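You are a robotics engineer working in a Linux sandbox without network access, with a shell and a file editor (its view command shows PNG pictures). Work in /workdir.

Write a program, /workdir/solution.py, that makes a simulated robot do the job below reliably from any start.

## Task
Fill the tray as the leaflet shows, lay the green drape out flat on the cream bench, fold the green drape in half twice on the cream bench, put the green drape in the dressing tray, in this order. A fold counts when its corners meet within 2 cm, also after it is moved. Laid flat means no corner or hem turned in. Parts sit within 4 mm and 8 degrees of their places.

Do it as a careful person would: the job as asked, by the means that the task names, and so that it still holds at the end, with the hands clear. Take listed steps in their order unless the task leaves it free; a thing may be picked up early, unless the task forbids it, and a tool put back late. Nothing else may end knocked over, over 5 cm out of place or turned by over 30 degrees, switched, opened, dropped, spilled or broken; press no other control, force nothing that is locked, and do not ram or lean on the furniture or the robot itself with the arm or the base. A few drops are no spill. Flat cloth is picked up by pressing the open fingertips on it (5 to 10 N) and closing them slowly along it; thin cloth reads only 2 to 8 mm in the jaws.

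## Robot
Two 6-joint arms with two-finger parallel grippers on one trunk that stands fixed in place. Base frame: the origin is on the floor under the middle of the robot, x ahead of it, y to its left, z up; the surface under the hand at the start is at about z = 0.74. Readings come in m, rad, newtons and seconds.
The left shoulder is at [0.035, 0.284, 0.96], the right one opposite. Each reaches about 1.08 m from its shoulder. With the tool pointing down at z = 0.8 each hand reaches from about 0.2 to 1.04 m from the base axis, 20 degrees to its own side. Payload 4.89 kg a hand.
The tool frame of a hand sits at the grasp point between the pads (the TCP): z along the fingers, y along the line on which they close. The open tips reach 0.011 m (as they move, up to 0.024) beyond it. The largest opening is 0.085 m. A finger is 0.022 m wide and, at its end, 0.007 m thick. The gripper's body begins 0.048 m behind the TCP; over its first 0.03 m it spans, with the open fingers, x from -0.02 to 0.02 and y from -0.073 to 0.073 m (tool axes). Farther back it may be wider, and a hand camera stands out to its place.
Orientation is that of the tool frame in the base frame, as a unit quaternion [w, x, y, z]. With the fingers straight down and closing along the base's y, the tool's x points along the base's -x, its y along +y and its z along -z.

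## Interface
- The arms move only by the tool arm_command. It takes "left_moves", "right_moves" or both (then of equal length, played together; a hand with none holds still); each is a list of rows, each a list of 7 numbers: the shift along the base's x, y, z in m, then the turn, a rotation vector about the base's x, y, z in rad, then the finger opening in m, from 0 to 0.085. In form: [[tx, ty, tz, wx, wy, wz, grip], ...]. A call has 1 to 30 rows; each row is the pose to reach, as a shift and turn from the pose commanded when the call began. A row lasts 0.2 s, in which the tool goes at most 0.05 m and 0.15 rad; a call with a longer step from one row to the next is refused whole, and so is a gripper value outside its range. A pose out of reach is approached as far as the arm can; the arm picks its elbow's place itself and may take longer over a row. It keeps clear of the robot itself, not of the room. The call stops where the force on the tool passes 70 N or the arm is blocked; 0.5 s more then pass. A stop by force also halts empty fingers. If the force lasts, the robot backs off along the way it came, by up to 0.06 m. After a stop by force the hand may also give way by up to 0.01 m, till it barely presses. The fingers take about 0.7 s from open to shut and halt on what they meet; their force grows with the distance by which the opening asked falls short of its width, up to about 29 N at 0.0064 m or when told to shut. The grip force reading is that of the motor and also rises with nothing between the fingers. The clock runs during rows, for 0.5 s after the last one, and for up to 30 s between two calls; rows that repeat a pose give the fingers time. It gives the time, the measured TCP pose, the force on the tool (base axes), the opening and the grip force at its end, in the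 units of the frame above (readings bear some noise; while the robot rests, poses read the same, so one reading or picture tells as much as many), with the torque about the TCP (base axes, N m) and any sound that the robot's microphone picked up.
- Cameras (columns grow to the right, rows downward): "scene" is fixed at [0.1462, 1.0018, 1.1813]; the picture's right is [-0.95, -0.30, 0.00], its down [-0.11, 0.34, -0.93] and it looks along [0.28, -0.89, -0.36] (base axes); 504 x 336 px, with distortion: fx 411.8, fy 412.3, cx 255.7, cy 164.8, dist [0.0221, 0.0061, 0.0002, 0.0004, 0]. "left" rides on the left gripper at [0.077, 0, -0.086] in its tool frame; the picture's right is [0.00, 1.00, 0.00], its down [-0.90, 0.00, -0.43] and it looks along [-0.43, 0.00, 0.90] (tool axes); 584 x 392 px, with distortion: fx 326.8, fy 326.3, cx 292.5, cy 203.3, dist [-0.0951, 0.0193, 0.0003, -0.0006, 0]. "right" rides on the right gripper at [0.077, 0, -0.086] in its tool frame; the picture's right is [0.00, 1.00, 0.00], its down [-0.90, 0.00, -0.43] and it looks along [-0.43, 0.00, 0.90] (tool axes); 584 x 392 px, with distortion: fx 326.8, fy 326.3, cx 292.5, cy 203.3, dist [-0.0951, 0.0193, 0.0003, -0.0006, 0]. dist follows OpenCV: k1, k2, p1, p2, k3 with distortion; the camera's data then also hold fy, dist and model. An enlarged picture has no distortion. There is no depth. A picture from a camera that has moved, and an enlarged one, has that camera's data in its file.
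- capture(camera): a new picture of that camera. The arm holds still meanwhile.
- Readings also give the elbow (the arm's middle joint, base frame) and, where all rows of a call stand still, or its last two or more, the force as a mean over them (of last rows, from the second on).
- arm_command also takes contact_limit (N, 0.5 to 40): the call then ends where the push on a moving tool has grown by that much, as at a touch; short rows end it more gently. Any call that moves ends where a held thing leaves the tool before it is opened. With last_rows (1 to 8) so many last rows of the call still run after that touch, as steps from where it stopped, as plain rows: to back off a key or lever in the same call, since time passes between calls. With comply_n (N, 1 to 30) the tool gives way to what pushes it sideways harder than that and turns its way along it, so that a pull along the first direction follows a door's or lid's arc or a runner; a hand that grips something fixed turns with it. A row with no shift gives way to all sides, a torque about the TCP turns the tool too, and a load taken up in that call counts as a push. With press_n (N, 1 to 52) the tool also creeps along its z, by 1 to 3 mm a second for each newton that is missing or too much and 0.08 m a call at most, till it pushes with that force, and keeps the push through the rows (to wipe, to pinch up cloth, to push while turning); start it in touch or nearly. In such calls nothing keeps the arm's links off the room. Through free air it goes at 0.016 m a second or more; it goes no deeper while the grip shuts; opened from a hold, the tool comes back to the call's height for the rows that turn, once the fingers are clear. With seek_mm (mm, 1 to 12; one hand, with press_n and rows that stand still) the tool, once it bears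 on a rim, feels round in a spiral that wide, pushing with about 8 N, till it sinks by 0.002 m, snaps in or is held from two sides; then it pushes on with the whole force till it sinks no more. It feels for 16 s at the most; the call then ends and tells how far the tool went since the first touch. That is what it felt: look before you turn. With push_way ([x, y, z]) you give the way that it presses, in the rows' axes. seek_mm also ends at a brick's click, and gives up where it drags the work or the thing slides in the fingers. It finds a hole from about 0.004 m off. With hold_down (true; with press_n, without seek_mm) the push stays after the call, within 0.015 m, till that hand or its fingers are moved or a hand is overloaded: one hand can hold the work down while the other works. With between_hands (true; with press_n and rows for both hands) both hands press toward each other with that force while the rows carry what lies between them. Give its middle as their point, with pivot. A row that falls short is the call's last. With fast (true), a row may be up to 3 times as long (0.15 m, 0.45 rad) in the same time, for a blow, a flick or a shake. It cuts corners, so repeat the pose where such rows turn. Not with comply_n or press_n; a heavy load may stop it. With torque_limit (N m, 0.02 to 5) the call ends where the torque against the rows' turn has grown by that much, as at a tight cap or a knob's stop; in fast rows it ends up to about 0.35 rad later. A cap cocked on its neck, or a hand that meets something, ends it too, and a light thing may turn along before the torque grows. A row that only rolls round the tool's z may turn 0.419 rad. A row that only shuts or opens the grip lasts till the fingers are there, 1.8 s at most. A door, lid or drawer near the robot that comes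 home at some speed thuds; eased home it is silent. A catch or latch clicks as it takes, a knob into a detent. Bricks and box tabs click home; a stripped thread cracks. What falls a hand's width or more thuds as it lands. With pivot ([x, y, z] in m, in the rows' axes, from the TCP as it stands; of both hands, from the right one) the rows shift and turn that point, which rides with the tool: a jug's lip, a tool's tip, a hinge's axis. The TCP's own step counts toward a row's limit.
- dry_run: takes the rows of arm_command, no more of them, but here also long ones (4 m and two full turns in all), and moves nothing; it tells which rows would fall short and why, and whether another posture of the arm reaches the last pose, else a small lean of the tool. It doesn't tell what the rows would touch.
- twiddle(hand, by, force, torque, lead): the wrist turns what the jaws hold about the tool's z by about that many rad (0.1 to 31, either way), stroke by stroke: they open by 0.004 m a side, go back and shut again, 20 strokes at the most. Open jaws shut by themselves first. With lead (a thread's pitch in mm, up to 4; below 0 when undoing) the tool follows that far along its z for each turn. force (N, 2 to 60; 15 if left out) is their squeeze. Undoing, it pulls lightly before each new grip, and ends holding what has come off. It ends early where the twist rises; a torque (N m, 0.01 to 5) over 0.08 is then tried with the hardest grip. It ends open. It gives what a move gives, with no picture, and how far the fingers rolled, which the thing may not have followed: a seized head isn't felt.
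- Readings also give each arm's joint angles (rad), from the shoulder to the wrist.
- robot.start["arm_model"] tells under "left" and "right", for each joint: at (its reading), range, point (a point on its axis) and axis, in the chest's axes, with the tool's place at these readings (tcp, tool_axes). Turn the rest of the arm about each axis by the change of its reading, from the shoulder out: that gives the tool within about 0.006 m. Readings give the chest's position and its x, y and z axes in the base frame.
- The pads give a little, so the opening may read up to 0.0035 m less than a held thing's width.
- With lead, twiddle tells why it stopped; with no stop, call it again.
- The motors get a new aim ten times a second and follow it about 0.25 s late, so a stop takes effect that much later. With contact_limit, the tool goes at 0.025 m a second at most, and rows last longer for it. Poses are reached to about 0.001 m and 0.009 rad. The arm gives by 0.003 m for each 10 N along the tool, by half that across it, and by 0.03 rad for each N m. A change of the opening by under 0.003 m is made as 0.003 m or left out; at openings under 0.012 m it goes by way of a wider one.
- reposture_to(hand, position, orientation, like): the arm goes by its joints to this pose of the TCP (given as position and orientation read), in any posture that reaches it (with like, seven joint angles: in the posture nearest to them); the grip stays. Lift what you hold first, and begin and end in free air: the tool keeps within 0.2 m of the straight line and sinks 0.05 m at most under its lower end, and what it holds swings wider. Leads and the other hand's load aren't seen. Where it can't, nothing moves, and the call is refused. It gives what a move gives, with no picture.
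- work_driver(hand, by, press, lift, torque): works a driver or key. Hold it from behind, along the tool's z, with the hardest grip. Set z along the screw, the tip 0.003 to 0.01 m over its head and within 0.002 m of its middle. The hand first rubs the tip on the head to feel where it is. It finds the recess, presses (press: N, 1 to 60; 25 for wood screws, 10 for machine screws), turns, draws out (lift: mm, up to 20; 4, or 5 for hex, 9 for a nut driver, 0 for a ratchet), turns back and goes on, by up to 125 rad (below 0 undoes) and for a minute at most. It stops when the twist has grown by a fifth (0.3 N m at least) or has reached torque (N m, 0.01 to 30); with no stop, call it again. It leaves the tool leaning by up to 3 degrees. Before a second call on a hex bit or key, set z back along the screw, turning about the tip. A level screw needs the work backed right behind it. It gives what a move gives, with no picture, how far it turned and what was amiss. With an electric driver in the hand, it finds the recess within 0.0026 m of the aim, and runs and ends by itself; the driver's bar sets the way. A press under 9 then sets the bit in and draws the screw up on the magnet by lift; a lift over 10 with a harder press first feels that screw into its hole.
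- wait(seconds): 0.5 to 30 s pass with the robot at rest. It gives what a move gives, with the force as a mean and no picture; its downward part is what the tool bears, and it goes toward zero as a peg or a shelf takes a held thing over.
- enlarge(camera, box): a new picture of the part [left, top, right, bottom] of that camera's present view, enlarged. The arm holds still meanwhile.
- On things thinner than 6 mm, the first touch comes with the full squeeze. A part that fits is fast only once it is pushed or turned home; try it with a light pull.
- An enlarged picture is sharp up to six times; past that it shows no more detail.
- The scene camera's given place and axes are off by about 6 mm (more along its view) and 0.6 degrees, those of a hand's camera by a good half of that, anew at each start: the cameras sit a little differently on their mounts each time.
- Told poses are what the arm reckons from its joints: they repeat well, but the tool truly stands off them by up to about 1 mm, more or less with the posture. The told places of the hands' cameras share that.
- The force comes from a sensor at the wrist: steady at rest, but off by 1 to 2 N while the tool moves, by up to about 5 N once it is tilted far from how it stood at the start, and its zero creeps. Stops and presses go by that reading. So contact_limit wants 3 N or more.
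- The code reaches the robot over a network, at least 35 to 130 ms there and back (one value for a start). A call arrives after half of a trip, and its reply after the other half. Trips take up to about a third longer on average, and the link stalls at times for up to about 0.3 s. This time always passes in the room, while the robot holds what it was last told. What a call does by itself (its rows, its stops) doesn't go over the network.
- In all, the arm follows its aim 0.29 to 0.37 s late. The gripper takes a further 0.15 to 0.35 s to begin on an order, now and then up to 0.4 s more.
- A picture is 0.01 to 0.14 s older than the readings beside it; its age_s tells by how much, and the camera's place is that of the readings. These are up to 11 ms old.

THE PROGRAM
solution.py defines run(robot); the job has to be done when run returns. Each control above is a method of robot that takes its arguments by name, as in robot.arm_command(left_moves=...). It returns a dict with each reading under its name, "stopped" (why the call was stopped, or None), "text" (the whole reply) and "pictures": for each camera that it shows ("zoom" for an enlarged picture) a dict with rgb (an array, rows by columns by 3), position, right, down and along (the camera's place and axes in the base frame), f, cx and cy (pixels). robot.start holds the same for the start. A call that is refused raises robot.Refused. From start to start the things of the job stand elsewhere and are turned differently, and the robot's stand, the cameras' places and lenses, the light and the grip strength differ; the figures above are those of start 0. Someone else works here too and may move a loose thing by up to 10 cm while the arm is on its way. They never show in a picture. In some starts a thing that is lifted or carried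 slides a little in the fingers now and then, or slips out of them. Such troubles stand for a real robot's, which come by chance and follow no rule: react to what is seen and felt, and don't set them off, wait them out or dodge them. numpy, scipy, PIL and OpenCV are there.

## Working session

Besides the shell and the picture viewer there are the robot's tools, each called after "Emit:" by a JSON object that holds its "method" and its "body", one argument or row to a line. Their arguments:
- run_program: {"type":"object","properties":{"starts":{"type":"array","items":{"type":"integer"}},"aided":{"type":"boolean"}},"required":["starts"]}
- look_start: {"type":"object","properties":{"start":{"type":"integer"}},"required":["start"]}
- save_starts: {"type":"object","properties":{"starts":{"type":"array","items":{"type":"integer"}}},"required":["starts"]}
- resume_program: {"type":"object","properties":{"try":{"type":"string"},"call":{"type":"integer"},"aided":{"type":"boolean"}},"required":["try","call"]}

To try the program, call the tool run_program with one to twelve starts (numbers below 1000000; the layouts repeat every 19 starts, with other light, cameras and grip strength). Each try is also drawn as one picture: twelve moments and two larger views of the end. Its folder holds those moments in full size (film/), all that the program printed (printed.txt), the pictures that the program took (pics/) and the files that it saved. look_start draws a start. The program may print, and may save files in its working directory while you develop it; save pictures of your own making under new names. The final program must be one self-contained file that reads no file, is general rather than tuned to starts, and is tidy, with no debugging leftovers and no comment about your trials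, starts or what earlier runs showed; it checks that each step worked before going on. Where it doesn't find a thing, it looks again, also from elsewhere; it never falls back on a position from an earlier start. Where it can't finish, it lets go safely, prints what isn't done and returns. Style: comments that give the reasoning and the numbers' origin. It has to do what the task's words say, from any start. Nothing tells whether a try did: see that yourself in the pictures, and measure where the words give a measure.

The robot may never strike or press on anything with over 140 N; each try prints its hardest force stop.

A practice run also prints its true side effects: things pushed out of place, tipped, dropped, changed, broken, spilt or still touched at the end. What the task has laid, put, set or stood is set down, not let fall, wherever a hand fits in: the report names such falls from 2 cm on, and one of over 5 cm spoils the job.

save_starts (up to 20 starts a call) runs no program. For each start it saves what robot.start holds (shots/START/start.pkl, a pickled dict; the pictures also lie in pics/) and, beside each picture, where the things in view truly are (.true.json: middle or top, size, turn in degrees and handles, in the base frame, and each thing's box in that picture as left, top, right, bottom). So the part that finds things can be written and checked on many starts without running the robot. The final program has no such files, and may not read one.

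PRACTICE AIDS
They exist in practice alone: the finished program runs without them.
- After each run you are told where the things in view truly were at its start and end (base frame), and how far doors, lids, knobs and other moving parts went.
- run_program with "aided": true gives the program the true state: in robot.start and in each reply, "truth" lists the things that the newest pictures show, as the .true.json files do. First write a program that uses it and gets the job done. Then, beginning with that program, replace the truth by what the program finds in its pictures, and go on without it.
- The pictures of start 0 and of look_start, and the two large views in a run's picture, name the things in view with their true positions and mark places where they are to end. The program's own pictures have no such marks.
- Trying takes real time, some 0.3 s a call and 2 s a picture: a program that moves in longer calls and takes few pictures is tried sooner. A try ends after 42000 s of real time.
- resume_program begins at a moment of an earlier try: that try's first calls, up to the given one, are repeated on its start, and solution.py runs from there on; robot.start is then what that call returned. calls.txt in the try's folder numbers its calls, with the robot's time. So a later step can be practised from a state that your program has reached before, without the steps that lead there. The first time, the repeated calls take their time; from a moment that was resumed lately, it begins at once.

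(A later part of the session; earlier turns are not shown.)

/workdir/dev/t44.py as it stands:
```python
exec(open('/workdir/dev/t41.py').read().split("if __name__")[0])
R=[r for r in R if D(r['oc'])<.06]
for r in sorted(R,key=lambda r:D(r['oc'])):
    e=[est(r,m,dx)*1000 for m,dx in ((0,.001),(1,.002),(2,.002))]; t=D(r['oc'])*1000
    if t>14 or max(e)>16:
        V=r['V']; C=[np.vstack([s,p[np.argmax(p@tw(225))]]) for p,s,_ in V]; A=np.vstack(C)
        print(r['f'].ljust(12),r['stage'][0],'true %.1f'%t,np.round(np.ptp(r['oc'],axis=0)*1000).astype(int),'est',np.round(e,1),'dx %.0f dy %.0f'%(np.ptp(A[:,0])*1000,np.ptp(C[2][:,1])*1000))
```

```bash
cd /workdir; cat dev/rounds.py; python3 dev/rounds.py '071*' | cut -c1-900
```

```text
# rounds.py glob [from]: compact per-round summary
import sys,glob,re
frm=int(sys.argv[2]) if len(sys.argv)>2 else 0
for d in sorted([d for p in sys.argv[1].split(',') for d in glob.glob(f'/workdir/runs/{p}')],key=lambda d:int(d.split('start')[1])):
    out=d.split('start')[1]+':'
    for l in open(d+'/log.txt'):
        m=re.search(r"VIEW (\d+) (\w+) area ([\d.]+) sides (\[.*?\]) flaw (\d+(?: shear [-\d.]+)?)(?:.*dist', (\[.*?\]))?",l)
        if m:
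            n,st,a,sd,fl,ds=m.groups(); a=float(a)
            if int(n)<max(frm,2): continue
            if st in('halved','quartered','packed') or a>.93:
                ds=eval(ds) if ds else []
                out+=f"\n   {n} {st[:4]} {a:.2f} {sd.replace(' ','')} f{fl.replace(' shear ',' s')} d{str(ds[:2] if st=='halved' else ds[-1:] if st!='open' else ds[:4]).replace(' ','')}"
            else: out+=f" | {n}{st[0]} {a:.2f}"
        elif re.search(r'\] pinch',l): out+=' p'+','.join(re.findall(r"': \(([\d.-]+)",l))
        elif '>>' in l: out+=' >'+l.split('>>')[1].strip().replace('Trying again: ','').replace('the fingers did not take the cloth as they should','miss').replace('the load slipped out of the fingers','slip')[:34]
        elif 'CURL' in l or 'GAP' in l: out+=' '+l.split('] ',1)[1].strip().replace(' true ','/').replace(' ','')[:18]
        elif 'SHORT' in l: out+=' SHORT'
        elif 'Error' in l: out+=' '+l.strip()[:80]
        elif 'END' in l: out+=' '+l.split('] ')[1].strip()
    print(out)
198: >the fingers missed the first galli | 2h 0.25 p2.5 | 3k 0.37 p2.5,3.2 | 4o 0.74 p4.4,2.9 | 5o 0.89 p3.6,2.9 | 6o 0.90 p2.5,2.5
   7 open 0.98 [385,372,392,392] f7 s1.4 d[382,389,389,397] CURL8.3/5.0 p2.5,2.5
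   8 halv 0.50 [195,383,192,392] f7 s-0.9 d[5,6] >FORCED p2.5,2.5 >mended
   9 halv 0.50 [195,390,194,392] f6 s2.1 d[4,4] p4.7 p4.7 p4.7,4.4
   10 quar 0.25 [197,191,197,197] f4 s3.9 d[19] GAP19.4/(19.7,[17. p7.6,10.1 >mended
   11 quar 0.25 [199,191,193,198] f4 s4.7 d[16] GAP17.9/(16.4,[15. p2.9 | 12k 0.43 p4.4,2.5 | 13o 0.35 p9.1,2.5 | 14o 0.88 p2.5,2.5
   15 open 0.98 [387,376,390,390] f7 s10.2 d[381,387,389,394] p2.5,2.5
   16 open 0.98 [390,369,391,394] f7 s1.0 d[377,390,391,395] CURL7.6/4.0 p2.5,2.5
   17 halv 0.50 [195,384,192,396] f7 s-2.5 d[3,6] p4.4 p4.0 p4.0,3.6
   18 quar 0.25 [197,190,198,202] f8 s2.8 d[13] GAP10.7/(13.2,[9.0 p5.1,8.7
   19 pack 0.26 [200,190,199,206] f11 s-0.9 d[21] GAP35.7/(21.4,[16. p3.6 | 20k 0.34 p5.5,2.9 >miss | 21k 0.33 p4.7,4.0 | 22o 0.36 p2.9 | 23k 0.39 p4.7,3.2 | 24o 0.28 p2.5 | 25k 0.22 p2.9,7.2 | 26o 0.52 p2.9,2.9 | 27o 0.88 p7.2,6.8 >Not done: the drape does not lie f END t 1594.2 real 10861
199: | 2h 0.24 p2.1 | 3k 0.48 p4.7,10.9 | 4o 0.73 p2.3,6.0
   5 open 0.99 [390,375,392,392] f7 s1.3 d[386,389,391,396] CURL4.7/1.0 p2.3,2.9
   6 halv 0.49 [185,385,198,392] f8 s-10.8 d[5,8] >FORCED p3.6,2.9 >mended
   7 halv 0.50 [187,395,196,396] f12 s-3.4 d[5,8] p3.6 p3.6 p3.6,3.1
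   8 quar 0.26 [201,190,197,202] f8 s2.6 d[19] GAP13.2/(19.3,[18. p6.5,6.0
   9 pack 0.27 [212,194,199,204] f12 s-1.6 d[21] GAP40.5/(21.6,[16. p1.3 >miss | 10h 0.28 p4.7 | 11k 0.27 p2.9,2.3 | 12o 0.31 p3.9 | 13k 0.18 >the drape has moved | 14k 0.18 p4.4,3.1 | 15o 0.23 p3.9,2.9 | 16o 0.43 p2.3,2.3 | 17o 0.91 p3.1,3.9
   18 open 0.98 [384,372,393,392] f8 s6.4 d[378,386,388,393] p3.1,2.9
   19 open 0.99 [390,372,392,394] f8 s0.5 d[383,386,388,392] CURL4.1/1.0 p2.3,2.3
   20 halv 0.50 [195,385,192,393] f8 s-1.9 d[7,9] p3.9 p3.9 p3.9,3.9
   21 quar 0.25 [199,188,196,200] f7 s5.1 d[13] GAP10.3/(13.9,[10. p5.2,7.5
   22 pack 0.26 [201,193,199,201] f7 s-0.0 d[15] GAP19.7/(15.9,[13. p3.6 | 23k 0.32 p4.4,2.3 | 24o 0.33 p2.9 | 25k 0.41 p6.0,2.3 >miss | 26k 0.41 p3.6,2.9 | 27o 0.32 p3.9 >Not done: the drape does not lie f END t 1463.3 real 9954
201: | 2h 0.24 p2.4 | 3k 0.46 p2.0,10.8 >slip | 4k 0.32 p2.4,2.4 | 5o 0.44 p2.8,2.4 | 6o 0.84 p6.8,0.0 >miss | 7o 0.85 p3.2,2.4
   8 open 0.96 [388,372,385,390] f32 s28.3 d[337,359,391,397] p4.4,3.6
   9 open 0.97 [386,373,390,389] f8 s-1.5 d[386,390,391,391] CURL6.0/1.0 p2.8,2.8
   10 halv 0.49 [192,383,191,389] f7 s-2.2 d[3,6] >FORCED p3.6,2.4 >mended
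   11 halv 0.50 [194,387,193,395] f11 s1.2 d[17,18] p2.8 p2.4 >miss
   12 halv 0.47 [195,353,193,396] f17 s0.9 d[17,18] p3.6,3.6 >miss | 13m 0.47 p3.2,8.8 | 14o 0.46 p10.8,2.0 | 15o 0.84 p6.8,2.8
   16 open 0.97 [385,368,391,391] f6 s6.1 d[376,389,392,395] p7.2,2.8 >slip | 17h 0.23 p2.4 | 18k 0.31 p2.0,4.0 | 19o 0.53 p2.8,3.6 | 20o 0.83 p2.4,2.4 | 21o 0.89 p7.6,2.4 >slip | 22h 0.20 p4.4 | 23k 0.46 p3.6,2.8 | 24o 0.61 p6.8,6.4 | 25o 0.90 p2.4,2.4
   26 open 0.96 [387,359,387,393] f8 s-4.9 d[374,390,391,396] p2.4,3.2
   27 open 0.97 [388,373,386,388] f7 s4.3 d[384,387,390,396] p3.6,3.2 >Not done: the drape does not lie f END t 1467.3 real 9580
202: | 2h 0.24 p1.9 | 3k 0.49 p4.5,4.5 | 4o 0.46 p9.6,2.6 | 5o 0.82 p1.3,3.2 >miss | 6o 0.83 p3.2,2.9 | 7o 0.76 p2.6,2.9
   8 open 0.99 [389,374,394,395] f8 s0.5 d[380,387,389,394] CURL3.5/3.0 p2.6,2.6
   9 halv 0.50 [197,387,194,393] f9 s-2.8 d[6,7] p3.5 p3.5 p3.5,5.8
   10 quar 0.26 [198,193,198,199] f6 s5.8 d[15] GAP14.9/(15.8,[11. >FORCED p6.4,11.2 >miss
   11 quar 0.25 [199,190,194,202] f9 s5.6 d[16] GAP16.0/(16.5,[10. >FORCED p3.2,10.2 >miss
   12 quar 0.25 [200,192,188,198] f10 s1.7 d[16] GAP20.8/(16.1,[13. p9.0,4.5 >mended
   13 quar 0.26 [197,191,196,207] f13 s5.7 d[24] GAP24.5/(24.2,[18. p4.8 >miss | 14h 0.26 p3.8 | 15k 0.27 p2.9,3.5 | 16o 0.35 p2.6 | 17k 0.39 p2.6,2.6 | 18o 0.31 p3.5 | 19k 0.35 p2.9,3.2 | 20o 0.28 p3.2 | 21k 0.39 p3.8,1.9 | 22o 0.26 p2.6 | 23k 0.19 p11.2,3.5 >miss | 24k 0.19 p1.9,2.6 | 25o 0.35 p2.6,3.5 | 26o 0.35 p2.6,4.8 | 27o 0.27 p2.6,2.9 >Not done: the drape does not lie f END t 1521.9 real 10330
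204: >the fingers missed the second gall | 2h 0.23 p2.1 | 3k 0.46 p3.5,4.6 | 4o 0.55 p3.2,4.9 | 5o 0.84 p3.2,3.2 | 6o 0.84 p0.0,2.8 >miss | 7o 0.84 p2.8,3.2
   8 open 0.94 [396,361,367,397] f10 s3.6 d[334,365,392,395] p2.4,2.4
   9 open 0.98 [388,372,393,394] f9 s-1.3 d[376,389,391,394] CURL0.8/1.0 p2.4,2.4
   10 halv 0.50 [194,385,193,393] f8 s-2.9 d[6,8] >FORCED p6.6,3.2 >mended
   11 halv 0.49 [192,386,193,393] f6 s-3.9 d[4,7] p3.5 p3.5 p3.5,6.3
   12 quar 0.25 [199,191,197,196] f5 s3.5 d[15] GAP18.5/(15.6,[13. p7.7,7.7 >mended
   13 quar 0.25 [196,192,195,196] f3 s1.5 d[6] GAP7.7/(6.5,[4.0,5 p11.5,10.5 >miss
   14 quar 0.25 [190,192,197,196] f4 s-0.1 d[7] GAP8.6/(7.1,[5.0,5 p10.1,6.6
   15 pack 0.26 [201,192,197,211] f12 s1.8 d[22] GAP18.3/(22.7,[9.0 p2.4 | 16k 0.33 p2.1,7.3 | 17o 0.41 p2.4 | 18k 0.28 p2.1,2.1 | 19o 0.77 p2.4,4.6
   20 open 0.94 [354,371,399,394] f10 s-13.3 d[358,374,388,395] p3.2,3.2
   21 open 0.94 [391,355,390,396] f39 s35.8 d[282,366,390,390] p3.2,3.8
   22 open 0.98 [388,371,390,392] f8 s0.5 d[373,388,389,394] CURL2.3/1.0 p2.4,2.4
   23 halv 0.49 [192,384,192,393] f7 s-3.5 d[6,6] p3.5 p3.5 p3.5,4.9
   24 quar 0.25 [198,189,198,199] f6 s4.8 d[11] GAP10.6/(11.8,[7.0 p8.0,3.8 >miss
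   25 quar 0.25 [193,189,198,197] f4 s-0.4 d[14] GAP15.2/(14.8,[12. p3.8,11.2 >miss
   26 quar 0.24 [194,185,192,198] f4 s1.4 d[12] GAP14.5/(12.7,[11. p3.8,4.6
   27 pack 0.26 [199,192,195,203] f6 s4.3 d[15] GAP17.8/(15.8,[15. p2.4 >Not done: the drape does not lie f END t 1615.6 real 10014
205: | 2h 0.24 p2.4 | 3k 0.38 p3.3,2.7 | 4o 0.35 p3.3,2.4 | 5o 0.87 p2.7,2.7
   6 open 0.96 [385,370,389,387] f7 s-1.0 d[383,388,391,394] CURL8.9/1.0 p3.3,3.3
   7 halv 0.48 [189,378,191,387] f9 s-3.4 d[3,4] >FORCED p3.3,2.7 >mended
   8 halv 0.50 [190,388,200,386] f8 s-6.0 d[14,21] p3.3 p2.4 >miss
   9 halv 0.47 [190,346,203,390] f19 s-3.9 d[14,24] p4.8,2.7 | 10o 0.48 p2.4,2.4
   11 open 0.97 [385,373,388,387] f6 s-1.7 d[389,389,390,394] CURL6.7/1.0 p2.7,2.7
   12 halv 0.49 [195,381,188,387] f8 s-0.4 d[2,3] p4.8 p4.8 p4.8,6.0
   13 quar 0.25 [195,189,196,200] f8 s3.8 d[13] GAP9.9/(13.1,[7.0, p6.3,13.5 >miss
   14 quar 0.25 [193,187,194,199] f6 s2.9 d[13] GAP9.5/(13.1,[7.0, p6.3,12.3 >miss
   15 quar 0.24 [189,185,194,199] f7 s-1.7 d[15] GAP15.7/(15.1,[8.0 p11.7,6.3
   16 pack 0.26 [199,195,198,201] f5 s5.7 d[17] GAP19.2/(17.3,[16. p2.1 | 17k 0.38 p2.4,3.3 | 18o 0.67 p3.3,4.8 | 19o 0.80 p8.7,11.1 | 20o 0.78 p3.6,2.7
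   21 open 0.97 [385,373,389,386] f8 s2.1 d[386,388,390,392] CURL11.4/5.0 p2.7,3.3
   22 halv 0.49 [193,380,192,390] f8 s1.3 d[6,9] p4.5 p3.9 p3.9,4.5
   23 quar 0.25 [194,187,196,195] f4 s5.4 d[19] GAP20.3/(19.7,[17. p11.7,9.3 >mended
   24 quar 0.25 [202,188,191,196] f9 s2.0 d[23] GAP23.6/(23.0,[19. p2.4 | 25k 0.40 p3.3,6.0 | 26o 0.33 p3.9,14.7 >miss | 27o 0.34 >the arm was stopped: stopped in ro >Not done: the drape does not lie f END t 1470.6 real 9445
206: | 2h 0.24 p2.4 | 3k 0.39 p2.7,8.0 | 4o 0.47 p2.4,2.4
   5 open 0.94 [394,353,396,362] f21 s-1.5 d[332,375,382,393] p7.2,2.4
   6 open 1.01 [393,379,397,397] f8 s3.5 d[384,391,392,398] p2.7,0.0 >miss
   7 open 1.00 [387,389,396,390] f10 s7.3 d[374,388,392,393] p3.2,2.7
   8 open 0.98 [393,359,396,399] f8 s-6.6 d[360,390,393,396] p1.2,3.2 >miss
   9 open 0.99 [390,367,394,398] f7 s-2.7 d[375,382,391,393] CURL-0.6/1.0 p4.4,2.7 >miss
   10 open 0.95 [376,374,373,397] f8 s0.7 d[364,365,383,393] p2.4,2.4
   11 open 1.00 [386,382,393,393] f7 s-2.0 d[385,388,392,396] CURL1.2/1.0 p2.7,2.4
   12 halv 0.51 [199,388,194,395] f8 s-2.0 d[3,5] p4.0 p3.6 p3.6,2.4 >miss
   13 halv 0.48 [196,358,194,390] f16 s-1.0 d[17,21] p8.8,2.7 >mended
   14 halv 0.51 [191,391,197,402] f11 s-5.9 d[7,11] p6.0 p4.0 p4.0,3.2
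   15 quar 0.26 [200,189,201,203] f10 s0.2 d[29] GAP29.6/(29.3,[19. p7.6,8.0 >mended
   16 quar 0.26 [202,189,196,206] f11 s2.8 d[19] GAP19.8/(19.2,[14. p2.7 | 17k 0.43 p2.0,2.0 | 18o 0.74 p3.6,4.0 | 19o 0.76 p7.2,2.4 | 20o 0.78 p2.4,2.4
   21 open 1.00 [392,375,397,396] f9 s5.2 d[376,391,391,395] p6.8,2.4
   22 open 1.00 [392,375,396,397] f8 s2.1 d[379,390,390,395] CURL0.2/1.0 p2.7,2.7
   23 halv 0.51 [197,387,195,395] f8 s-1.6 d[5,5] p4.0 p4.0 p4.0,4.0
   24 quar 0.26 [199,190,200,202] f6 s4.1 d[11] GAP9.7/(11.0,[8.0, p6.4,7.6
   25 pack 0.26 [204,195,195,199] f5 s0.3 d[15] GAP18.6/(15.5,[14. p2.4 | 26k 0.44 p10.0,0.0 >miss | 27k 0.44 p2.7,2.4 >Not done: the drape does not lie f END t 1576.3 real 10127
208: >slip | 2h 0.29 p1.9 | 3k 0.41 p2.3,4.2 | 4o 0.43 p3.4,3.4 | 5o 0.66 p3.4,3.4 | 6o 0.60 p3.0,2.7
   7 open 0.98 [388,375,391,390] f7 s6.2 d[385,386,391,395] p3.0,3.4
   8 open 0.97 [386,372,390,391] f8 s-6.0 d[379,388,389,392] p6.1,4.9
   9 open 0.97 [387,365,390,392] f9 s7.6 d[380,387,391,396] p3.0,3.4
   10 open 0.97 [387,370,389,392] f10 s-5.2 d[366,379,392,397] p1.9,4.9 >slip | 11h 0.22 p3.0 | 12k 0.36 p1.5,2.7 >miss | 13k 0.36 p2.7,2.7 | 14o 0.45 p3.0,4.6 | 15o 0.93 p0.0,2.3 >miss | 16o 0.93 p3.4,3.0 | 17o 0.90 p2.3,4.2
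   18 open 0.97 [387,372,389,391] f11 s-2.0 d[363,374,390,392] CURL5.8/1.0 p2.7,2.3
   19 halv 0.49 [194,386,191,391] f8 s-0.0 d[3,5] p3.4 p3.4 p3.4,4.6
   20 quar 0.25 [196,192,196,195] f6 s3.2 d[16] GAP8.0/(16.1,[14.0 >FORCED p6.5,8.7 >mended
   21 quar 0.25 [194,192,193,195] f5 s2.4 d[6] GAP6.2/(6.3,[3.0,2 p11.0,6.1
   22 pack 0.25 [198,195,196,198] f5 s3.0 d[15] GAP10.3/(15.0,[15. >The tray is filled and holds the f END t 1248.0 real 8431
210: | 2h 0.28 p2.3 | 3k 0.32 p3.4,1.9 | 4o 0.49 p6.8,2.3 | 5o 0.74 p4.2,3.0 | 6o 0.77 p2.3,3.0
   7 open 0.96 [387,368,385,389] f12 s13.0 d[373,384,388,394] p2.7,2.7
   8 open 0.96 [388,369,386,390] f7 s0.6 d[378,390,391,394] CURL8.0/2.0 p2.3,2.3
   9 halv 0.49 [191,382,190,389] f6 s-1.1 d[2,6] p3.0 p3.0 p3.0,3.4
   10 quar 0.25 [203,187,196,198] f9 s6.4 d[23] GAP22.6/(23.5,[23. p3.4,4.2 >miss
   11 quar 0.25 [201,185,191,198] f10 s5.8 d[21] GAP22.7/(21.6,[21. p4.2,7.2 >mended
   12 quar 0.24 [201,184,189,199] f9 s6.8 d[18] GAP20.3/(18.5,[17. p2.3 | 13k 0.29 p2.7,2.7 | 14o 0.29 p2.7 | 15k 0.41 p2.3,0.0 >miss | 16k 0.42 p2.3,1.5 >miss | 17k 0.44 p4.2,3.0 | 18o 0.58 p2.7,7.2 | 19o 0.66 p4.2,5.3 | 20o 0.68 p2.7,2.7 | 21o 0.80 p2.7,2.7
   22 open 0.96 [383,368,386,389] f8 s2.3 d[374,377,390,391] p2.7,2.3
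   23 open 0.96 [385,369,388,390] f9 s-4.0 d[377,386,386,387] CURL18.9/12.0 p4.2,2.3
   24 open 0.95 [384,364,387,390] f10 s7.3 d[370,384,390,391] p4.2,2.7
   25 open 0.97 [388,369,386,389] f6 s2.8 d[377,387,389,394] p4.9,2.7
   26 open 0.96 [383,368,387,389] f7 s0.8 d[373,383,390,394] CURL13.7/6.0 p4.2,2.7
   27 open 0.97 [386,371,387,389] f9 s-2.5 d[385,385,390,390] CURL22.5/13.0 p3.0,2.3 >Not done: the drape does not lie f END t 1513.9 real 9821
212: >the fingers missed the second gall | 2h 0.24 p2.3 | 3k 0.42 p2.1,2.8 | 4o 0.59 p8.7,2.3 | 5o 0.89 p3.7,4.4 | 6o 0.84 p6.0,4.4
   7 open 0.99 [388,378,396,392] f8 s4.2 d[384,388,389,396] p3.7,2.3
   8 open 1.00 [392,376,393,395] f7 s1.0 d[388,391,391,395] CURL3.3/1.0 p2.8,2.3
   9 halv 0.50 [196,388,192,394] f7 s-2.5 d[4,4] p4.8 p4.4 p4.8,3.7
   10 quar 0.26 [200,192,198,198] f3 s4.3 d[13] GAP16.9/(13.9,[12. >FORCED p7.6,8.0 >mended
   11 quar 0.25 [198,192,196,197] f3 s2.2 d[7] GAP10.7/(7.0,[5.0, p12.0,12.0 >miss
   12 quar 0.25 [193,193,194,196] f3 s1.5 d[6] GAP9.2/(6.3,[4.0,3 p9.2,12.0 >miss
   13 quar 0.25 [194,188,196,202] f10 s3.1 d[10] GAP10.6/(10.8,[4.0 p4.8,11.5 >miss
   14 quar 0.25 [193,186,195,204] f12 s7.4 d[15] GAP13.0/(15.4,[6.0 p7.1,4.4
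   15 pack 0.26 [197,192,196,216] f17 s2.5 d[23] p0.0 >miss SHORT >an arm cannot get there SHORT >an arm cannot get there SHORT >an arm cannot get there SHORT >an arm cannot get there SHORT END t 940.2 real 6047
214: | 2h 0.24 p0.0 >miss | 3h 0.25 p2.1 >slip | 4h 0.27 p2.1 | 5k 0.48 p2.3,2.3 | 6o 0.57 p2.3,2.7
   7 open 0.94 [388,366,392,363] f13 s1.4 d[377,380,383,391] p2.1,2.3
   8 open 0.98 [390,378,387,389] f6 s-1.8 d[387,392,393,397] CURL6.4/1.0 p2.3,2.7
   9 halv 0.49 [195,385,190,389] f6 s-0.3 d[5,5] p4.0 p3.6 p3.6,6.7
   10 quar 0.25 [198,190,198,201] f11 s4.8 d[15] GAP11.5/(15.1,[7.0 p7.1,5.3 >miss
   11 quar 0.25 [197,191,193,194] f4 s2.1 d[10] GAP11.6/(10.5,[9.0 p4.8,6.7
   12 pack 0.26 [198,194,199,204] f8 s0.7 d[16] GAP20.7/(16.9,[13. p2.3 | 13k 0.26 p3.2,2.3 | 14o 0.28 p4.4 | 15k 0.29 p0.0,2.7 >miss | 16k 0.29 p6.3,6.7 | 17o 0.27 p2.1 | 18k 0.52 p3.2,2.1 | 19o 0.46 p3.2,2.3 | 20o 0.79 p3.2,4.4
   21 open 0.97 [388,373,388,386] f8 s-3.8 d[382,389,390,395] CURL5.5/1.0 p2.7,2.3
   22 halv 0.49 [195,380,192,391] f8 s-1.7 d[4,7] p3.6 p3.2 p3.2,3.6
   23 quar 0.25 [195,191,197,199] f7 s4.8 d[10] GAP2.3/(10.6,[8.0, p6.3,7.1
   24 pack 0.26 [200,193,198,201] f5 s2.4 d[16] GAP18.0/(16.0,[14. p2.3 | 25k 0.29 p1.7,2.7 >the arm was stopped: stopped in ro | 26o 0.32 p2.3 >Not done: the drape does not lie f END t 1472.7 real 9500
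216: | 2h 0.25 p1.6 >miss | 3h 0.26 p9.4 >miss | 4h 0.25 p7.0 | 5k 0.32 p2.0,4.3 | 6o 0.72 p2.0,2.3
   7 open 0.94 [390,366,381,371] f11 s-5.4 d[355,379,385,391] p2.3,2.7
   8 open 0.99 [388,378,394,390] f8 s6.3 d[373,385,389,397] p2.3,4.7
   9 open 0.98 [385,372,394,393] f11 s4.3 d[372,387,389,396] p2.3,2.3
   10 open 0.98 [391,374,391,393] f9 s0.8 d[379,383,387,389] CURL14.4/11.0 p2.3,2.3
   11 open 0.97 [388,372,390,391] f10 s8.6 d[374,386,387,388] p2.3,3.1
   12 open 0.98 [388,375,394,392] f9 s7.0 d[370,387,390,394] p0.0,2.3 >miss
   13 open 0.99 [387,377,391,395] f9 s6.4 d[373,380,390,393] p3.1,3.5
   14 open 0.98 [385,371,396,394] f10 s3.4 d[371,389,390,395] p2.3,3.5
   15 open 0.98 [389,369,393,395] f9 s0.5 d[374,386,390,391] CURL15.0/11.0 p2.3,2.3
   16 open 0.98 [387,374,393,392] f11 s7.4 d[377,388,390,391] p3.1,3.1
   17 open 0.99 [390,374,393,394] f7 s4.6 d[376,389,389,395] p2.7,2.3
   18 open 0.98 [387,371,395,395] f10 s3.3 d[370,388,391,395] p3.5,2.7
   19 open 0.98 [389,373,392,394] f9 s-0.7 d[376,386,390,392] CURL14.9/11.0 p3.5,2.3
   20 open 0.98 [388,374,393,392] f11 s8.2 d[376,388,390,392] p3.9,2.7
   21 open 0.99 [390,373,392,394] f8 s5.5 d[374,388,389,395] p2.3,3.5
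   22 open 0.98 [388,371,393,394] f10 s4.4 d[371,385,390,395] p3.1,3.1
   23 open 0.98 [385,377,393,390] f9 s-0.2 d[375,385,386,390] CURL15.1/11.0 p0.0,2.7 >miss
   24 open 0.97 [377,382,392,390] f12 s-4.1 d[360,386,388,389] p2.3,3.1 | 25o 0.92 p3.1,3.1
   26 open 0.99 [388,375,393,393] f8 s5.8 d[375,389,390,396] p3.1,2.3
   27 open 0.98 [386,373,394,393] f8 s3.0 d[374,387,388,394] p3.1,2.7 >Not done: the drape does not lie f END t 1453.0 real 8979
```

```bash
cd /workdir; python3 dev/rounds.py '070*' | cut -c1-1000
```

```text
181: | 2h 0.23 p2.1 | 3k 0.50 p2.1,11.7 | 4o 0.74 p2.4,2.4
   5 open 0.96 [383,372,387,385] f5 s2.5 d[386,391,392,396] p1.5,2.4 >miss
   6 open 0.95 [373,374,386,386] f11 s-4.9 d[367,390,392,393] p2.7,2.7
   7 open 0.96 [385,371,384,386] f10 s7.2 d[377,389,391,397] p2.1,2.4
   8 open 0.96 [382,370,387,387] f8 s2.7 d[387,387,390,395] p2.4,2.4
   9 open 0.95 [381,366,385,386] f8 s3.1 d[379,385,390,394] p2.4,2.4
   10 open 0.94 [386,360,378,389] f16 s16.4 d[363,376,392,397] p2.4,2.4
   11 open 0.95 [380,363,386,388] f8 s0.5 d[377,385,392,397] p2.4,2.4 | 12o 0.93 p3.9,3.3
   13 open 0.95 [381,367,387,387] f7 s1.3 d[381,389,390,396] CURL8.1/1.0 p2.4,2.4
   14 halv 0.48 [192,380,189,385] f7 s-1.7 d[4,4] p3.6 p3.6 p3.6,4.8
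   15 quar 0.24 [194,188,194,194] f4 s5.2 d[18] GAP17.9/(18.9,[16. p3.9,4.5
   16 pack 0.26 [200,195,199,206] f9 s3.5 d[16] GAP17.1/(16.6,[10. >The tray is filled and holds the f END t 918.9 real 3241
182: | 2h 0.24 p11.5 >miss | 3h 0.24 p3.7 | 4k 0.29 p4.4,3.0 | 5o 0.32 p3.7,3.3 | 6o 0.44 p4.8,2.2 | 7o 0.78 p2.2,3.7
   8 open 0.98 [387,373,390,391] f6 s3.1 d[383,385,390,395] p3.7,2.2
   9 open 0.98 [388,372,391,393] f6 s2.3 d[386,389,389,390] p3.0,3.0
   10 open 0.98 [389,373,391,393] f7 s-0.2 d[384,384,389,393] CURL9.5/5.0 p3.0,2.2
   11 halv 0.50 [195,385,195,395] f8 s2.6 d[8,12] p4.1 p4.1 p4.1,3.7
   12 quar 0.25 [199,188,196,200] f14 s1.0 d[17] GAP13.8/(17.3,[14. p5.2,4.4 >miss
   13 quar 0.25 [199,187,191,202] f14 s-1.4 d[18] GAP14.6/(18.7,[14. p7.0,4.4 >miss
   14 quar 0.25 [198,186,192,202] f14 s-2.8 d[18] GAP14.3/(18.4,[14. p6.3,11.8 >miss
   15 quar 0.25 [200,188,193,202] f13 s-3.2 d[19] p2.2 | 16k 0.39 p2.2,3.0 | 17o 0.55 p3.7,2.2 | 18o 0.85 p2.2,3.0
   19 open 0.97 [389,367,391,396] f21 s-8.4 d[332,383,390,394] p8.1,3.0 | 20o 0.92 p3.0,3.0
   21 open 0.98 [389,376,391,392] f6 s-1.6 d[382,390,391,393] CURL1.2/1.0 p3.0,4.8 >miss | 22o 0.92 p4.1,3.0
   23 open 0.96 [390,362,388,390] f14 s13.6 d[371,375,388,394] p2.2,3.0
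   24 open 0.98 [388,371,390,393] f7 s3.9 d[380,387,390,395] p2.2,2.2
   25 open 0.98 [388,372,392,393] f7 s3.4 d[384,389,390,393] p2.2,3.0
   26 open 0.98 [390,373,391,393] f8 s1.3 d[385,389,391,394] CURL3.3/1.0 p2.2,2.2
   27 halv 0.50 [195,386,192,394] f8 s-0.4 d[3,5] p5.2 p5.2 p5.2,5.6
   28 quar 0.26 [197,192,198,202] f8 s4.0 d[14] GAP10.7/(14.6,[10. p4.8,10.0
   29 pack 0.27 [205,195,197,208] f11 s11.0 d[16] GAP9.4/(16.5,[9.0, >The tray is filled and holds the f END t 1556.5 real 5935
184: | 2h 0.24 p10.9 >miss | 3h 0.25 p9.9 >miss | 4h 0.25 p2.5 | 5k 0.39 p1.9,2.5 | 6o 0.64 p6.5,0.0 >miss | 7o 0.62 p5.6,5.9 | 8o 0.81 p2.5,3.7
   9 open 0.99 [394,376,385,392] f9 s-1.4 d[383,389,393,397] CURL6.8/1.0 p2.8,2.8
   10 halv 0.50 [195,386,190,393] f8 s-3.1 d[2,4] p4.0 p4.0 p4.0,3.7
   11 quar 0.25 [196,185,199,199] f7 s4.9 d[20] GAP20.6/(20.2,[17. p3.1 | 12k 0.32 p2.8,3.7 | 13o 0.51 p4.3,2.8 | 14o 0.87 p6.8,2.8
   15 open 0.98 [387,369,394,390] f14 s-1.3 d[382,387,389,389] p2.5,7.1
   16 open 0.98 [391,370,390,395] f12 s5.6 d[384,385,390,394] p4.0,3.7
   17 open 0.98 [397,362,388,397] f9 s-3.2 d[360,387,390,395] p2.5,2.8
   18 open 0.97 [390,373,386,390] f10 s4.7 d[358,387,389,397] p2.5,2.8
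   19 open 0.98 [388,369,391,392] f9 s-1.2 d[380,387,391,398] CURL12.9/1.0 p6.8,2.5
   20 open 0.98 [391,375,390,391] f9 s7.4 d[387,391,391,392] p2.5,2.5
   21 open 0.98 [392,369,391,393] f8 s-1.5 d[376,390,392,396] CURL2.3/1.0 p2.8,2.5
   22 halv 0.50 [195,385,190,393] f7 s-2.1 d[4,5] p5.9 p4.3 p4.3,4.3
   23 quar 0.25 [197,189,199,195] f3 s3.4 d[11] GAP13.1/(11.8,[11. p8.7,6.5
   24 pack 0.26 [198,192,201,198] f3 s1.9 d[4] GAP7.9/(4.6,[2.0,4 >The tray is filled and holds the f END t 1273.6 real 4778
185: | 2h 0.24 p1.9 | 3k 0.48 p1.9,2.3 | 4o 0.64 p3.4,1.9 | 5o 0.89 p6.5,2.3 | 6o 0.92 p2.3,3.0
   7 open 0.99 [392,375,394,393] f11 s9.5 d[385,385,387,387] p3.4,3.0
   8 open 0.99 [392,377,392,393] f8 s3.5 d[380,390,391,393] p3.4,2.3
   9 open 0.99 [392,374,393,394] f25 s17.3 d[361,372,390,396] p3.0,10.6
   10 open 0.99 [389,375,395,391] f12 s-0.5 d[361,387,388,389] p3.0,2.3
   11 open 0.97 [395,372,383,391] f12 s16.6 d[360,377,384,391] p2.7,3.4
   12 open 0.99 [393,376,393,393] f8 s-0.1 d[384,389,392,394] CURL9.7/3.0 p2.3,2.3
   13 halv 0.50 [196,387,193,391] f8 s-0.4 d[5,5] p3.0 p3.0 p3.0,3.4
   14 quar 0.26 [200,191,199,202] f7 s1.6 d[11] GAP18.8/(11.0,[10. p7.2,7.6
   15 pack 0.26 [201,196,203,202] f5 s-1.9 d[13] GAP23.2/(13.0,[11. p2.3 | 16k 0.35 p2.3,2.7 | 17o 0.47 p0.0,2.3 >miss | 18o 0.47 p3.0,2.7
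   19 open 0.99 [395,376,392,394] f17 s22.8 d[376,377,383,383] p3.0,3.4
   20 open 0.98 [386,376,394,390] f9 s-3.4 d[372,376,391,397] CURL6.5/1.0 p2.3,2.3
   21 halv 0.50 [197,383,192,395] f7 s-3.9 d[4,12] p3.4 p3.4 p3.4,4.2
   22 quar 0.26 [199,192,199,198] f5 s2.9 d[15] GAP16.0/(15.3,[8.0 p7.2,7.6
   23 pack 0.26 [202,197,199,204] f6 s4.2 d[21] GAP16.9/(21.2,[13. >The tray is filled and holds the f END t 1373.5 real 5138
186: | 2h 0.24 p2.3 | 3k 0.47 p2.3,2.3 | 4o 0.59 p2.8,2.8
   5 open 0.95 [388,366,376,388] f9 s5.2 d[367,380,393,397] p2.3,2.3
   6 open 0.97 [386,371,388,387] f8 s-1.5 d[384,389,390,396] CURL8.6/2.0 p2.3,2.8
   7 halv 0.49 [192,381,189,388] f7 s-1.9 d[4,4] p1.6 >miss
   8 halv 0.46 [192,353,190,388] f15 s-0.7 d[4,5] p4.4,5.3 >miss | 9m 0.47 p4.8,4.8 SHORT >an arm cannot get there SHORT >an arm cannot get there >the arm was stopped: stopped in ro | 10h 0.18 p2.3 | 11k 0.32 p5.5,2.3 >miss | 12k 0.31 p8.5,6.9 | 13o 0.30 p2.3 | 14k 0.43 p2.1,2.8 | 15o 0.50 p8.5,2.8 | 16o 0.88 p3.7,3.9 | 17o 0.92 p3.9,3.7
   18 open 0.97 [387,371,389,389] f8 s-2.0 d[387,388,389,391] CURL4.8/1.0 p2.3,2.8
   19 halv 0.49 [194,381,189,389] f8 s-1.0 d[5,8] p4.4 p4.4 p4.4,6.9
   20 quar 0.25 [194,189,197,198] f7 s4.3 d[14] GAP26.0/(14.6,[10. p2.3 | 21k 0.35 p2.8,2.3 | 22o 0.33 p6.0,1.2 >miss | 23o 0.33 p3.7,0.0 >miss | 24o 0.34 p3.2,3.2 >slip | 25k 0.27 p6.4,3.2 >miss | 26k 0.27 p2.8,3.2 | 27o 0.36 p3.2,2.8 | 28o 0.84 p2.3,3.7
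   29 open 0.96 [381,377,390,382] f8 s3.9 d[382,385,389,390] p2.3,3.7
   30 open 0.96 [385,368,388,390] f8 s0.2 d[380,388,388,391] CURL6.5/1.0 p2.3,2.3
   31 halv 0.49 [191,380,193,393] f10 s-1.9 d[8,11] p4.4 p4.4 p4.4,2.1 >miss
   32 halv 0.44 [197,319,196,372] f21 s-1.6 d[19,21] p4.4,2.3 | 33o 0.47 p2.3,2.3 >Not done: the drape does not lie f END t 1708.8 real 6541
188: | 2h 0.24 p2.5 | 3k 0.40 p2.8,12.1 | 4o 0.45 p12.1,2.5
   5 open 0.95 [394,375,356,392] f11 s7.7 d[337,382,392,397] p2.5,3.1 | 6o 0.84 p2.8,7.1 | 7o 0.91 p1.5,2.8 >miss | 8o 0.92 p4.0,2.8
   9 open 1.00 [391,380,392,393] f8 s-0.4 d[387,391,391,393] CURL4.3/2.0 p2.8,2.8
   10 halv 0.50 [195,387,194,395] f8 s-3.2 d[3,10] p7.7 p5.9 p5.9,6.5
   11 quar 0.25 [198,192,197,199] f4 s4.6 d[9] GAP8.2/(9.4,[8.0,8 p8.7,12.1 >miss
   12 quar 0.25 [197,191,195,199] f5 s5.7 d[10] GAP8.5/(10.3,[9.0, p8.4,6.8
   13 pack 0.26 [200,194,198,200] f5 s4.0 d[10] GAP8.6/(10.0,[6.0, >The tray is filled and holds the f END t 736.4 real 2777
190: >the fingers missed the second gall | 2h 0.22 p2.5 | 3k 0.39 p5.3,2.5 >miss | 4k 0.38 p2.7,2.7 | 5o 0.46 p2.5,1.5 >miss | 6o 0.45 p3.5,2.0 | 7o 0.57 p0.0,2.0 >miss | 8o 0.56 SHORT >an arm cannot get there | 9o 0.56 p2.7,2.5 | 10o 0.81 p2.5,2.5
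   11 open 0.94 [395,363,368,390] f8 s5.6 d[354,370,393,396] p2.7,2.5
   12 open 0.98 [387,373,394,391] f7 s5.4 d[379,389,391,394] p2.7,2.7
   13 open 0.97 [390,364,390,399] f10 s6.0 d[375,390,390,395] p2.5,2.7
   14 open 0.98 [390,375,392,391] f9 s5.0 d[382,387,389,397] p2.5,2.7
   15 open 0.98 [389,373,389,391] f7 s-0.3 d[377,390,391,393] CURL9.1/1.0 p2.7,2.7
   16 halv 0.49 [193,385,193,392] f7 s-2.1 d[3,4] p6.0 p4.5 p4.5,3.5
   17 quar 0.25 [195,190,199,196] f3 s4.4 d[12] GAP14.1/(12.7,[11. p11.2,4.7
   18 pack 0.26 [198,192,201,202] f4 s2.4 d[8] GAP10.4/(8.1,[5.0, >The tray is filled and holds the f END t 943.7 real 3394
192: | 2h 0.23 p2.3 | 3k 0.41 p2.0,4.0 | 4o 0.49 p9.2,4.4 | 5o 0.83 p6.4,5.6 | 6o 0.78 p2.3,2.3
   7 open 0.98 [390,370,390,391] f9 s4.4 d[380,383,391,392] p4.8,2.3
   8 open 0.98 [388,372,393,393] f9 s0.2 d[376,391,391,393] CURL4.2/2.0 p2.9,2.3
   9 halv 0.50 [194,386,192,392] f7 s-1.3 d[2,4] p7.2 p6.0 p6.0,4.4
   10 quar 0.25 [198,193,196,195] f3 s4.2 d[15] GAP15.5/(15.2,[14. p8.8,8.5
   11 pack 0.26 [201,196,199,198] f5 s2.0 d[7] GAP9.1/(7.5,[7.0,2 >The tray is filled and holds the f END t 683.6 real 2548
194: | 2h 0.26 p2.4 | 3k 0.46 p2.9,2.4 | 4o 0.51 p2.9,4.1 | 5o 0.87 p4.3,0.0 >miss | 6o 0.84 p2.4,3.1 | 7o 0.79 p2.9,2.9
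   8 open 1.00 [393,379,397,394] f9 s5.5 d[377,389,393,395] p2.4,2.4
   9 open 0.98 [386,370,398,394] f10 s-3.8 d[374,386,388,396] CURL19.7/1.0 p2.9,3.1
   10 open 0.99 [393,371,396,396] f13 s12.1 d[375,378,391,393] p2.4,3.1
   11 open 1.00 [394,375,394,396] f9 s-1.5 d[384,387,391,392] CURL6.6/1.0 p2.4,2.9
   12 halv 0.50 [198,390,191,394] f7 s-2.3 d[4,8] p4.8 p4.1 p4.1,2.4 >miss
   13 halv 0.45 [198,334,191,368] f16 s-2.9 d[18,21] p0.0,3.6 >miss | 14m 0.44 p3.6,4.3 | 15o 0.49 p3.6,2.4 | 16o 0.50 p2.4 | 17k 0.39 p2.9,1.9 | 18o 0.31 p2.4,4.8 | 19o 0.87 p3.1,2.9
   20 open 0.99 [391,374,396,392] f8 s7.3 d[379,387,389,394] p2.4,7.9
   21 open 0.99 [390,376,395,393] f8 s-4.3 d[386,387,387,394] CURL6.5/1.0 p2.4,2.4
   22 halv 0.50 [196,385,192,397] f8 s-2.7 d[5,9] p4.1 p3.6 p3.6,4.1
   23 quar 0.25 [196,190,200,201] f6 s4.5 d[8] GAP15.5/(8.3,[7.0, p4.1,4.1 >miss
   24 quar 0.25 [191,186,199,203] f7 s0.5 d[8] GAP19.0/(8.6,[6.0, p1.2 >miss | 25h 0.25 p2.4 | 26k 0.41 p2.9,1.9 | 27o 0.45 p4.8,4.1 | 28o 0.55 p2.4 | 29k 0.42 p2.9,2.4 | 30o 0.34 p2.4,2.4 | 31o 0.64 p1.9 | 32k 0.49 p1.9,2.4 | 33o 0.74 p1.9,2.4
   34 open 0.98 [391,372,390,393] f9 s9.3 d[373,381,389,395] p2.4,2.4
   35 open 1.01 [394,381,396,394] f8 s-0.7 d[385,388,390,391] CURL13.4/6.0 p6.7,2.4 >Not done: the drape does not lie f END t 1852.6 real 6794
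195: >the fingers missed the second gall | 2h 0.23 p11.5 >miss | 3h 0.24 p2.9 | 4k 0.46 p12.0,1.9 >miss | 5k 0.45 p2.4,2.9 >the arm was stopped: stopped in ro | 6h 0.21 p4.3 | 7k 0.27 p3.6,3.6 | 8o 0.46 p2.9,4.0 | 9o 0.70 p3.2,2.4 >slip | 10h 0.25 p3.6 | 11k 0.28 p1.9,4.3 | 12o 0.43 p2.9 | 13k 0.44 p1.9,2.4 | 14o 0.59 p2.4,2.9
   15 open 0.96 [389,365,382,392] f11 s-5.2 d[381,388,391,396] p7.9,7.6 >slip | 16h 0.21 p2.9 | 17k 0.30 p7.2,3.6 >miss | 18k 0.30 p4.3,2.4 >the arm was stopped: stopped in ro | 19h 0.15 p7.6 >miss | 20h 0.15 p2.9 | 21k 0.29 p4.8,1.9 >miss | 22k 0.30 p3.2,2.4 | 23o 0.32 p4.0,3.2 | 24o 0.48 p3.6,2.9 | 25o 0.89 p3.2,2.9
   26 open 0.95 [389,365,377,386] f10 s-0.3 d[367,381,391,396] p6.0,4.0
   27 open 0.94 [386,354,387,395] f19 s12.8 d[330,384,391,392] p1.6,2.9 >miss
   28 open 0.94 [377,365,383,394] f15 s14.8 d[342,381,384,389] p2.4,4.8
   29 open 0.95 [390,359,380,389] f9 s-2.3 d[380,388,391,394] p2.4,4.3
   30 open 0.95 [379,366,388,387] f11 s2.9 d[379,386,388,396] p2.9,6.0
   31 open 0.95 [387,359,385,391] f9 s1.8 d[359,387,391,397] p6.0,3.6
   32 open 0.95 [388,357,389,393] f16 s10.7 d[341,379,390,397] p1.6,2.9 >miss
   33 open 0.95 [376,369,388,393] f15 s12.8 d[346,376,384,394] p2.9,4.3
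   34 open 0.95 [389,358,381,390] f9 s0.9 d[376,390,393,393] p2.9,0.0 >miss
   35 open 0.95 [385,373,380,380] f9 s-3.2 d[384,385,387,393] CURL7.1/1.0 p2.9,3.2 >Not done: the drape does not lie f END t 1880.8 real 6947
196: | 2h 0.23 p11.2 >miss | 3h 0.23 p11.2 >miss | 4h 0.23 p4.0 | 5k 0.28 p4.9,2.3 >miss | 6k 0.28 p4.3,6.8 | 7o 0.41 p2.3 | 8k 0.33 p6.8,2.3 >miss | 9k 0.31 p3.6,2.9 | 10o 0.33 p5.9 >miss | 11h 0.33 p8.5 >miss | 12h 0.34 p5.2 | 13k 0.39 p3.6,2.3 | 14o 0.32 p4.3,5.9 | 15o 0.68 p2.9,3.6 | 16o 0.57 p5.9,8.5 | 17o 0.79 p5.9,12.8 | 18o 0.74 p6.5,2.9
   19 open 0.98 [399,362,385,398] f15 s-3.8 d[357,382,387,391] p2.3,6.5
   20 open 1.00 [394,377,393,392] f8 s9.6 d[378,385,390,393] p2.9,2.9
   21 open 0.98 [393,358,397,404] f13 s4.8 d[351,379,388,394] p2.9,2.3
   22 open 1.00 [395,375,394,396] f8 s5.1 d[381,386,390,390] p6.8,6.8
   23 open 0.99 [393,368,394,399] f10 s1.1 d[375,388,388,393] CURL1.6/1.0 p2.9,2.9
   24 halv 0.50 [197,392,192,398] f9 s1.1 d[7,10] p7.6 p5.9 p5.9,4.0
   25 quar 0.26 [197,191,199,203] f10 s0.6 d[12] GAP11.8/(12.6,[11. p9.2,6.8
   26 pack 0.26 [198,193,200,202] f5 s0.7 d[7] GAP3.6/(7.5,[5.0,6 >The tray is filled and holds the f END t 1348.2 real 5374
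197: | 2h 0.25 p6.4 >miss | 3h 0.25 p6.9 >miss | 4h 0.25 p0.0 >miss | 5h 0.26 p2.4 | 6k 0.31 p2.8 | 7k 0.33 p6.9,2.4 >miss | 8k 0.32 p6.0,2.8 | 9o 0.33 p3.2 | 10k 0.46 p2.0,2.4 | 11o 0.55 p2.4,2.4
   12 open 0.98 [388,370,392,393] f10 s3.3 d[378,391,393,397] p3.6,6.0
   13 open 0.99 [389,377,392,391] f9 s0.9 d[382,389,390,396] CURL7.9/4.0 p2.8,2.8
   14 halv 0.50 [196,384,191,393] f7 s-0.2 d[4,5] p4.1 p4.1 p4.1,4.3
   15 quar 0.26 [197,191,198,203] f9 s3.9 d[13] GAP10.6/(13.6,[6.0 p4.1,6.4
   16 pack 0.26 [199,189,200,207] f8 s-0.0 d[19] GAP19.7/(19.7,[13. p3.2 | 17k 0.34 p2.0,2.0 | 18o 0.48 p9.2,2.8 | 19o 0.90 p2.8,2.0
   20 open 1.00 [390,384,389,393] f8 s-1.1 d[382,387,389,390] CURL23.4/18.0 p2.4,1.3 >miss
   21 open 0.98 [380,389,392,387] f9 s-0.4 d[376,386,387,390] CURL23.8/18.0 p3.6,2.8
   22 open 0.98 [387,372,394,395] f10 s10.2 d[376,385,389,391] p8.0,6.9
   23 open 0.99 [390,374,392,395] f8 s-4.2 d[375,390,392,393] CURL8.1/4.0 p2.8,2.8
   24 halv 0.50 [195,387,193,393] f7 s-0.3 d[4,7] p7.6 p6.0 p4.1,4.3
   25 quar 0.25 [196,192,198,197] f5 s5.1 d[11] GAP12.4/(11.2,[7.0 p8.4,4.3 >miss
   26 quar 0.25 [191,190,198,198] f5 s1.1 d[11] GAP13.3/(11.7,[7.0 p12.0,4.1 >miss
   27 quar 0.25 [191,189,196,199] f5 s1.8 d[11] GAP14.3/(11.2,[7.0 p8.4,7.1
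   28 pack 0.26 [201,193,198,201] f6 s1.8 d[17] GAP20.9/(17.7,[17. p1.3 >miss | 29h 0.27 p2.8 | 30k 0.36 p4.1,2.4 | 31o 0.42 p2.4,2.4 | 32o 0.91 p2.4,2.8
   33 open 0.98 [388,375,388,392] f5 s0.4 d[380,385,391,393] CURL9.3/6.0 p2.8,2.4
   34 halv 0.51 [204,389,188,402] f14 s2.4 d[18,33] p3.6,4.8 >miss | 35m 0.49 p4.8,3.6 >Not done: the drape does not lie f END t 1881.9 real 6916
```

```bash
cd /workdir; cat dev/gap.py; python3 dev/gap.py 071:214:12 070:197:28 071:204:15 070:185:23 071:199:22
```

```text
import sys,glob,pickle,re,os; sys.path.insert(0,'dev')
exec(''.join(open(f).read() for f in sorted(glob.glob('/workdir/src/[1-5]*.py'))))
def load(f):
    d=pickle.load(open(f,'rb')); V=[]
    for v in d['views']:
        e=Eye(None,'right'); e.mount=v['mount']; e.bench_tint=v['tint']; v['pic']=Picture(e,v['shot'])
    return d
def panel(f,scale=.75):
    d=load(f); oc=np.array(d['truth']['own_corners']); ims=[]
    for v in d['views']:
        p=v['pic'].around(v['xy'],v['half'],v['z'],.0002); im=np.clip(p.rgb[:,:,::-1]*1.3,0,255).astype(np.uint8).copy()
        o,_=v['pic'].place()
        for s in v.get('steps',[]): cv2.circle(im,tuple(int(a) for a in p.index(s)[::-1]),7,(0,255,255),1)
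        for k,c in enumerate(oc):
            q=o[:2]+(c[:2]-o[:2])*(o[2]-v['z'])/(o[2]-c[2]); cv2.circle(im,tuple(int(a) for a in p.index(q)[::-1]),2,(0,0,255),-1)
        ims.append(cv2.resize(im[:400,:400][::-1,::-1],None,fx=scale,fy=scale,interpolation=cv2.INTER_AREA))
    row=np.hstack(ims); D=max(distance(a,b) for a in oc for b in oc)
    cv2.putText(row,'%s %s est %.1f true %.1f %s'%(f[-30:].replace('mismatch','').replace('.pkl',''),d['stage'],(d['result'] or 0)*1000,D*1000,np.round(np.ptp(oc,axis=0)*1000)),(4,14),0,.5,(255,255,255))
    return row
if __name__=='__main__':
    cv2.imwrite('/workdir/out/gap.png',np.vstack([panel('/workdir/runs/%s_start%s/mismatch%s.pkl'%tuple(a.split(':'))) for a in sys.argv[1:]]))
```

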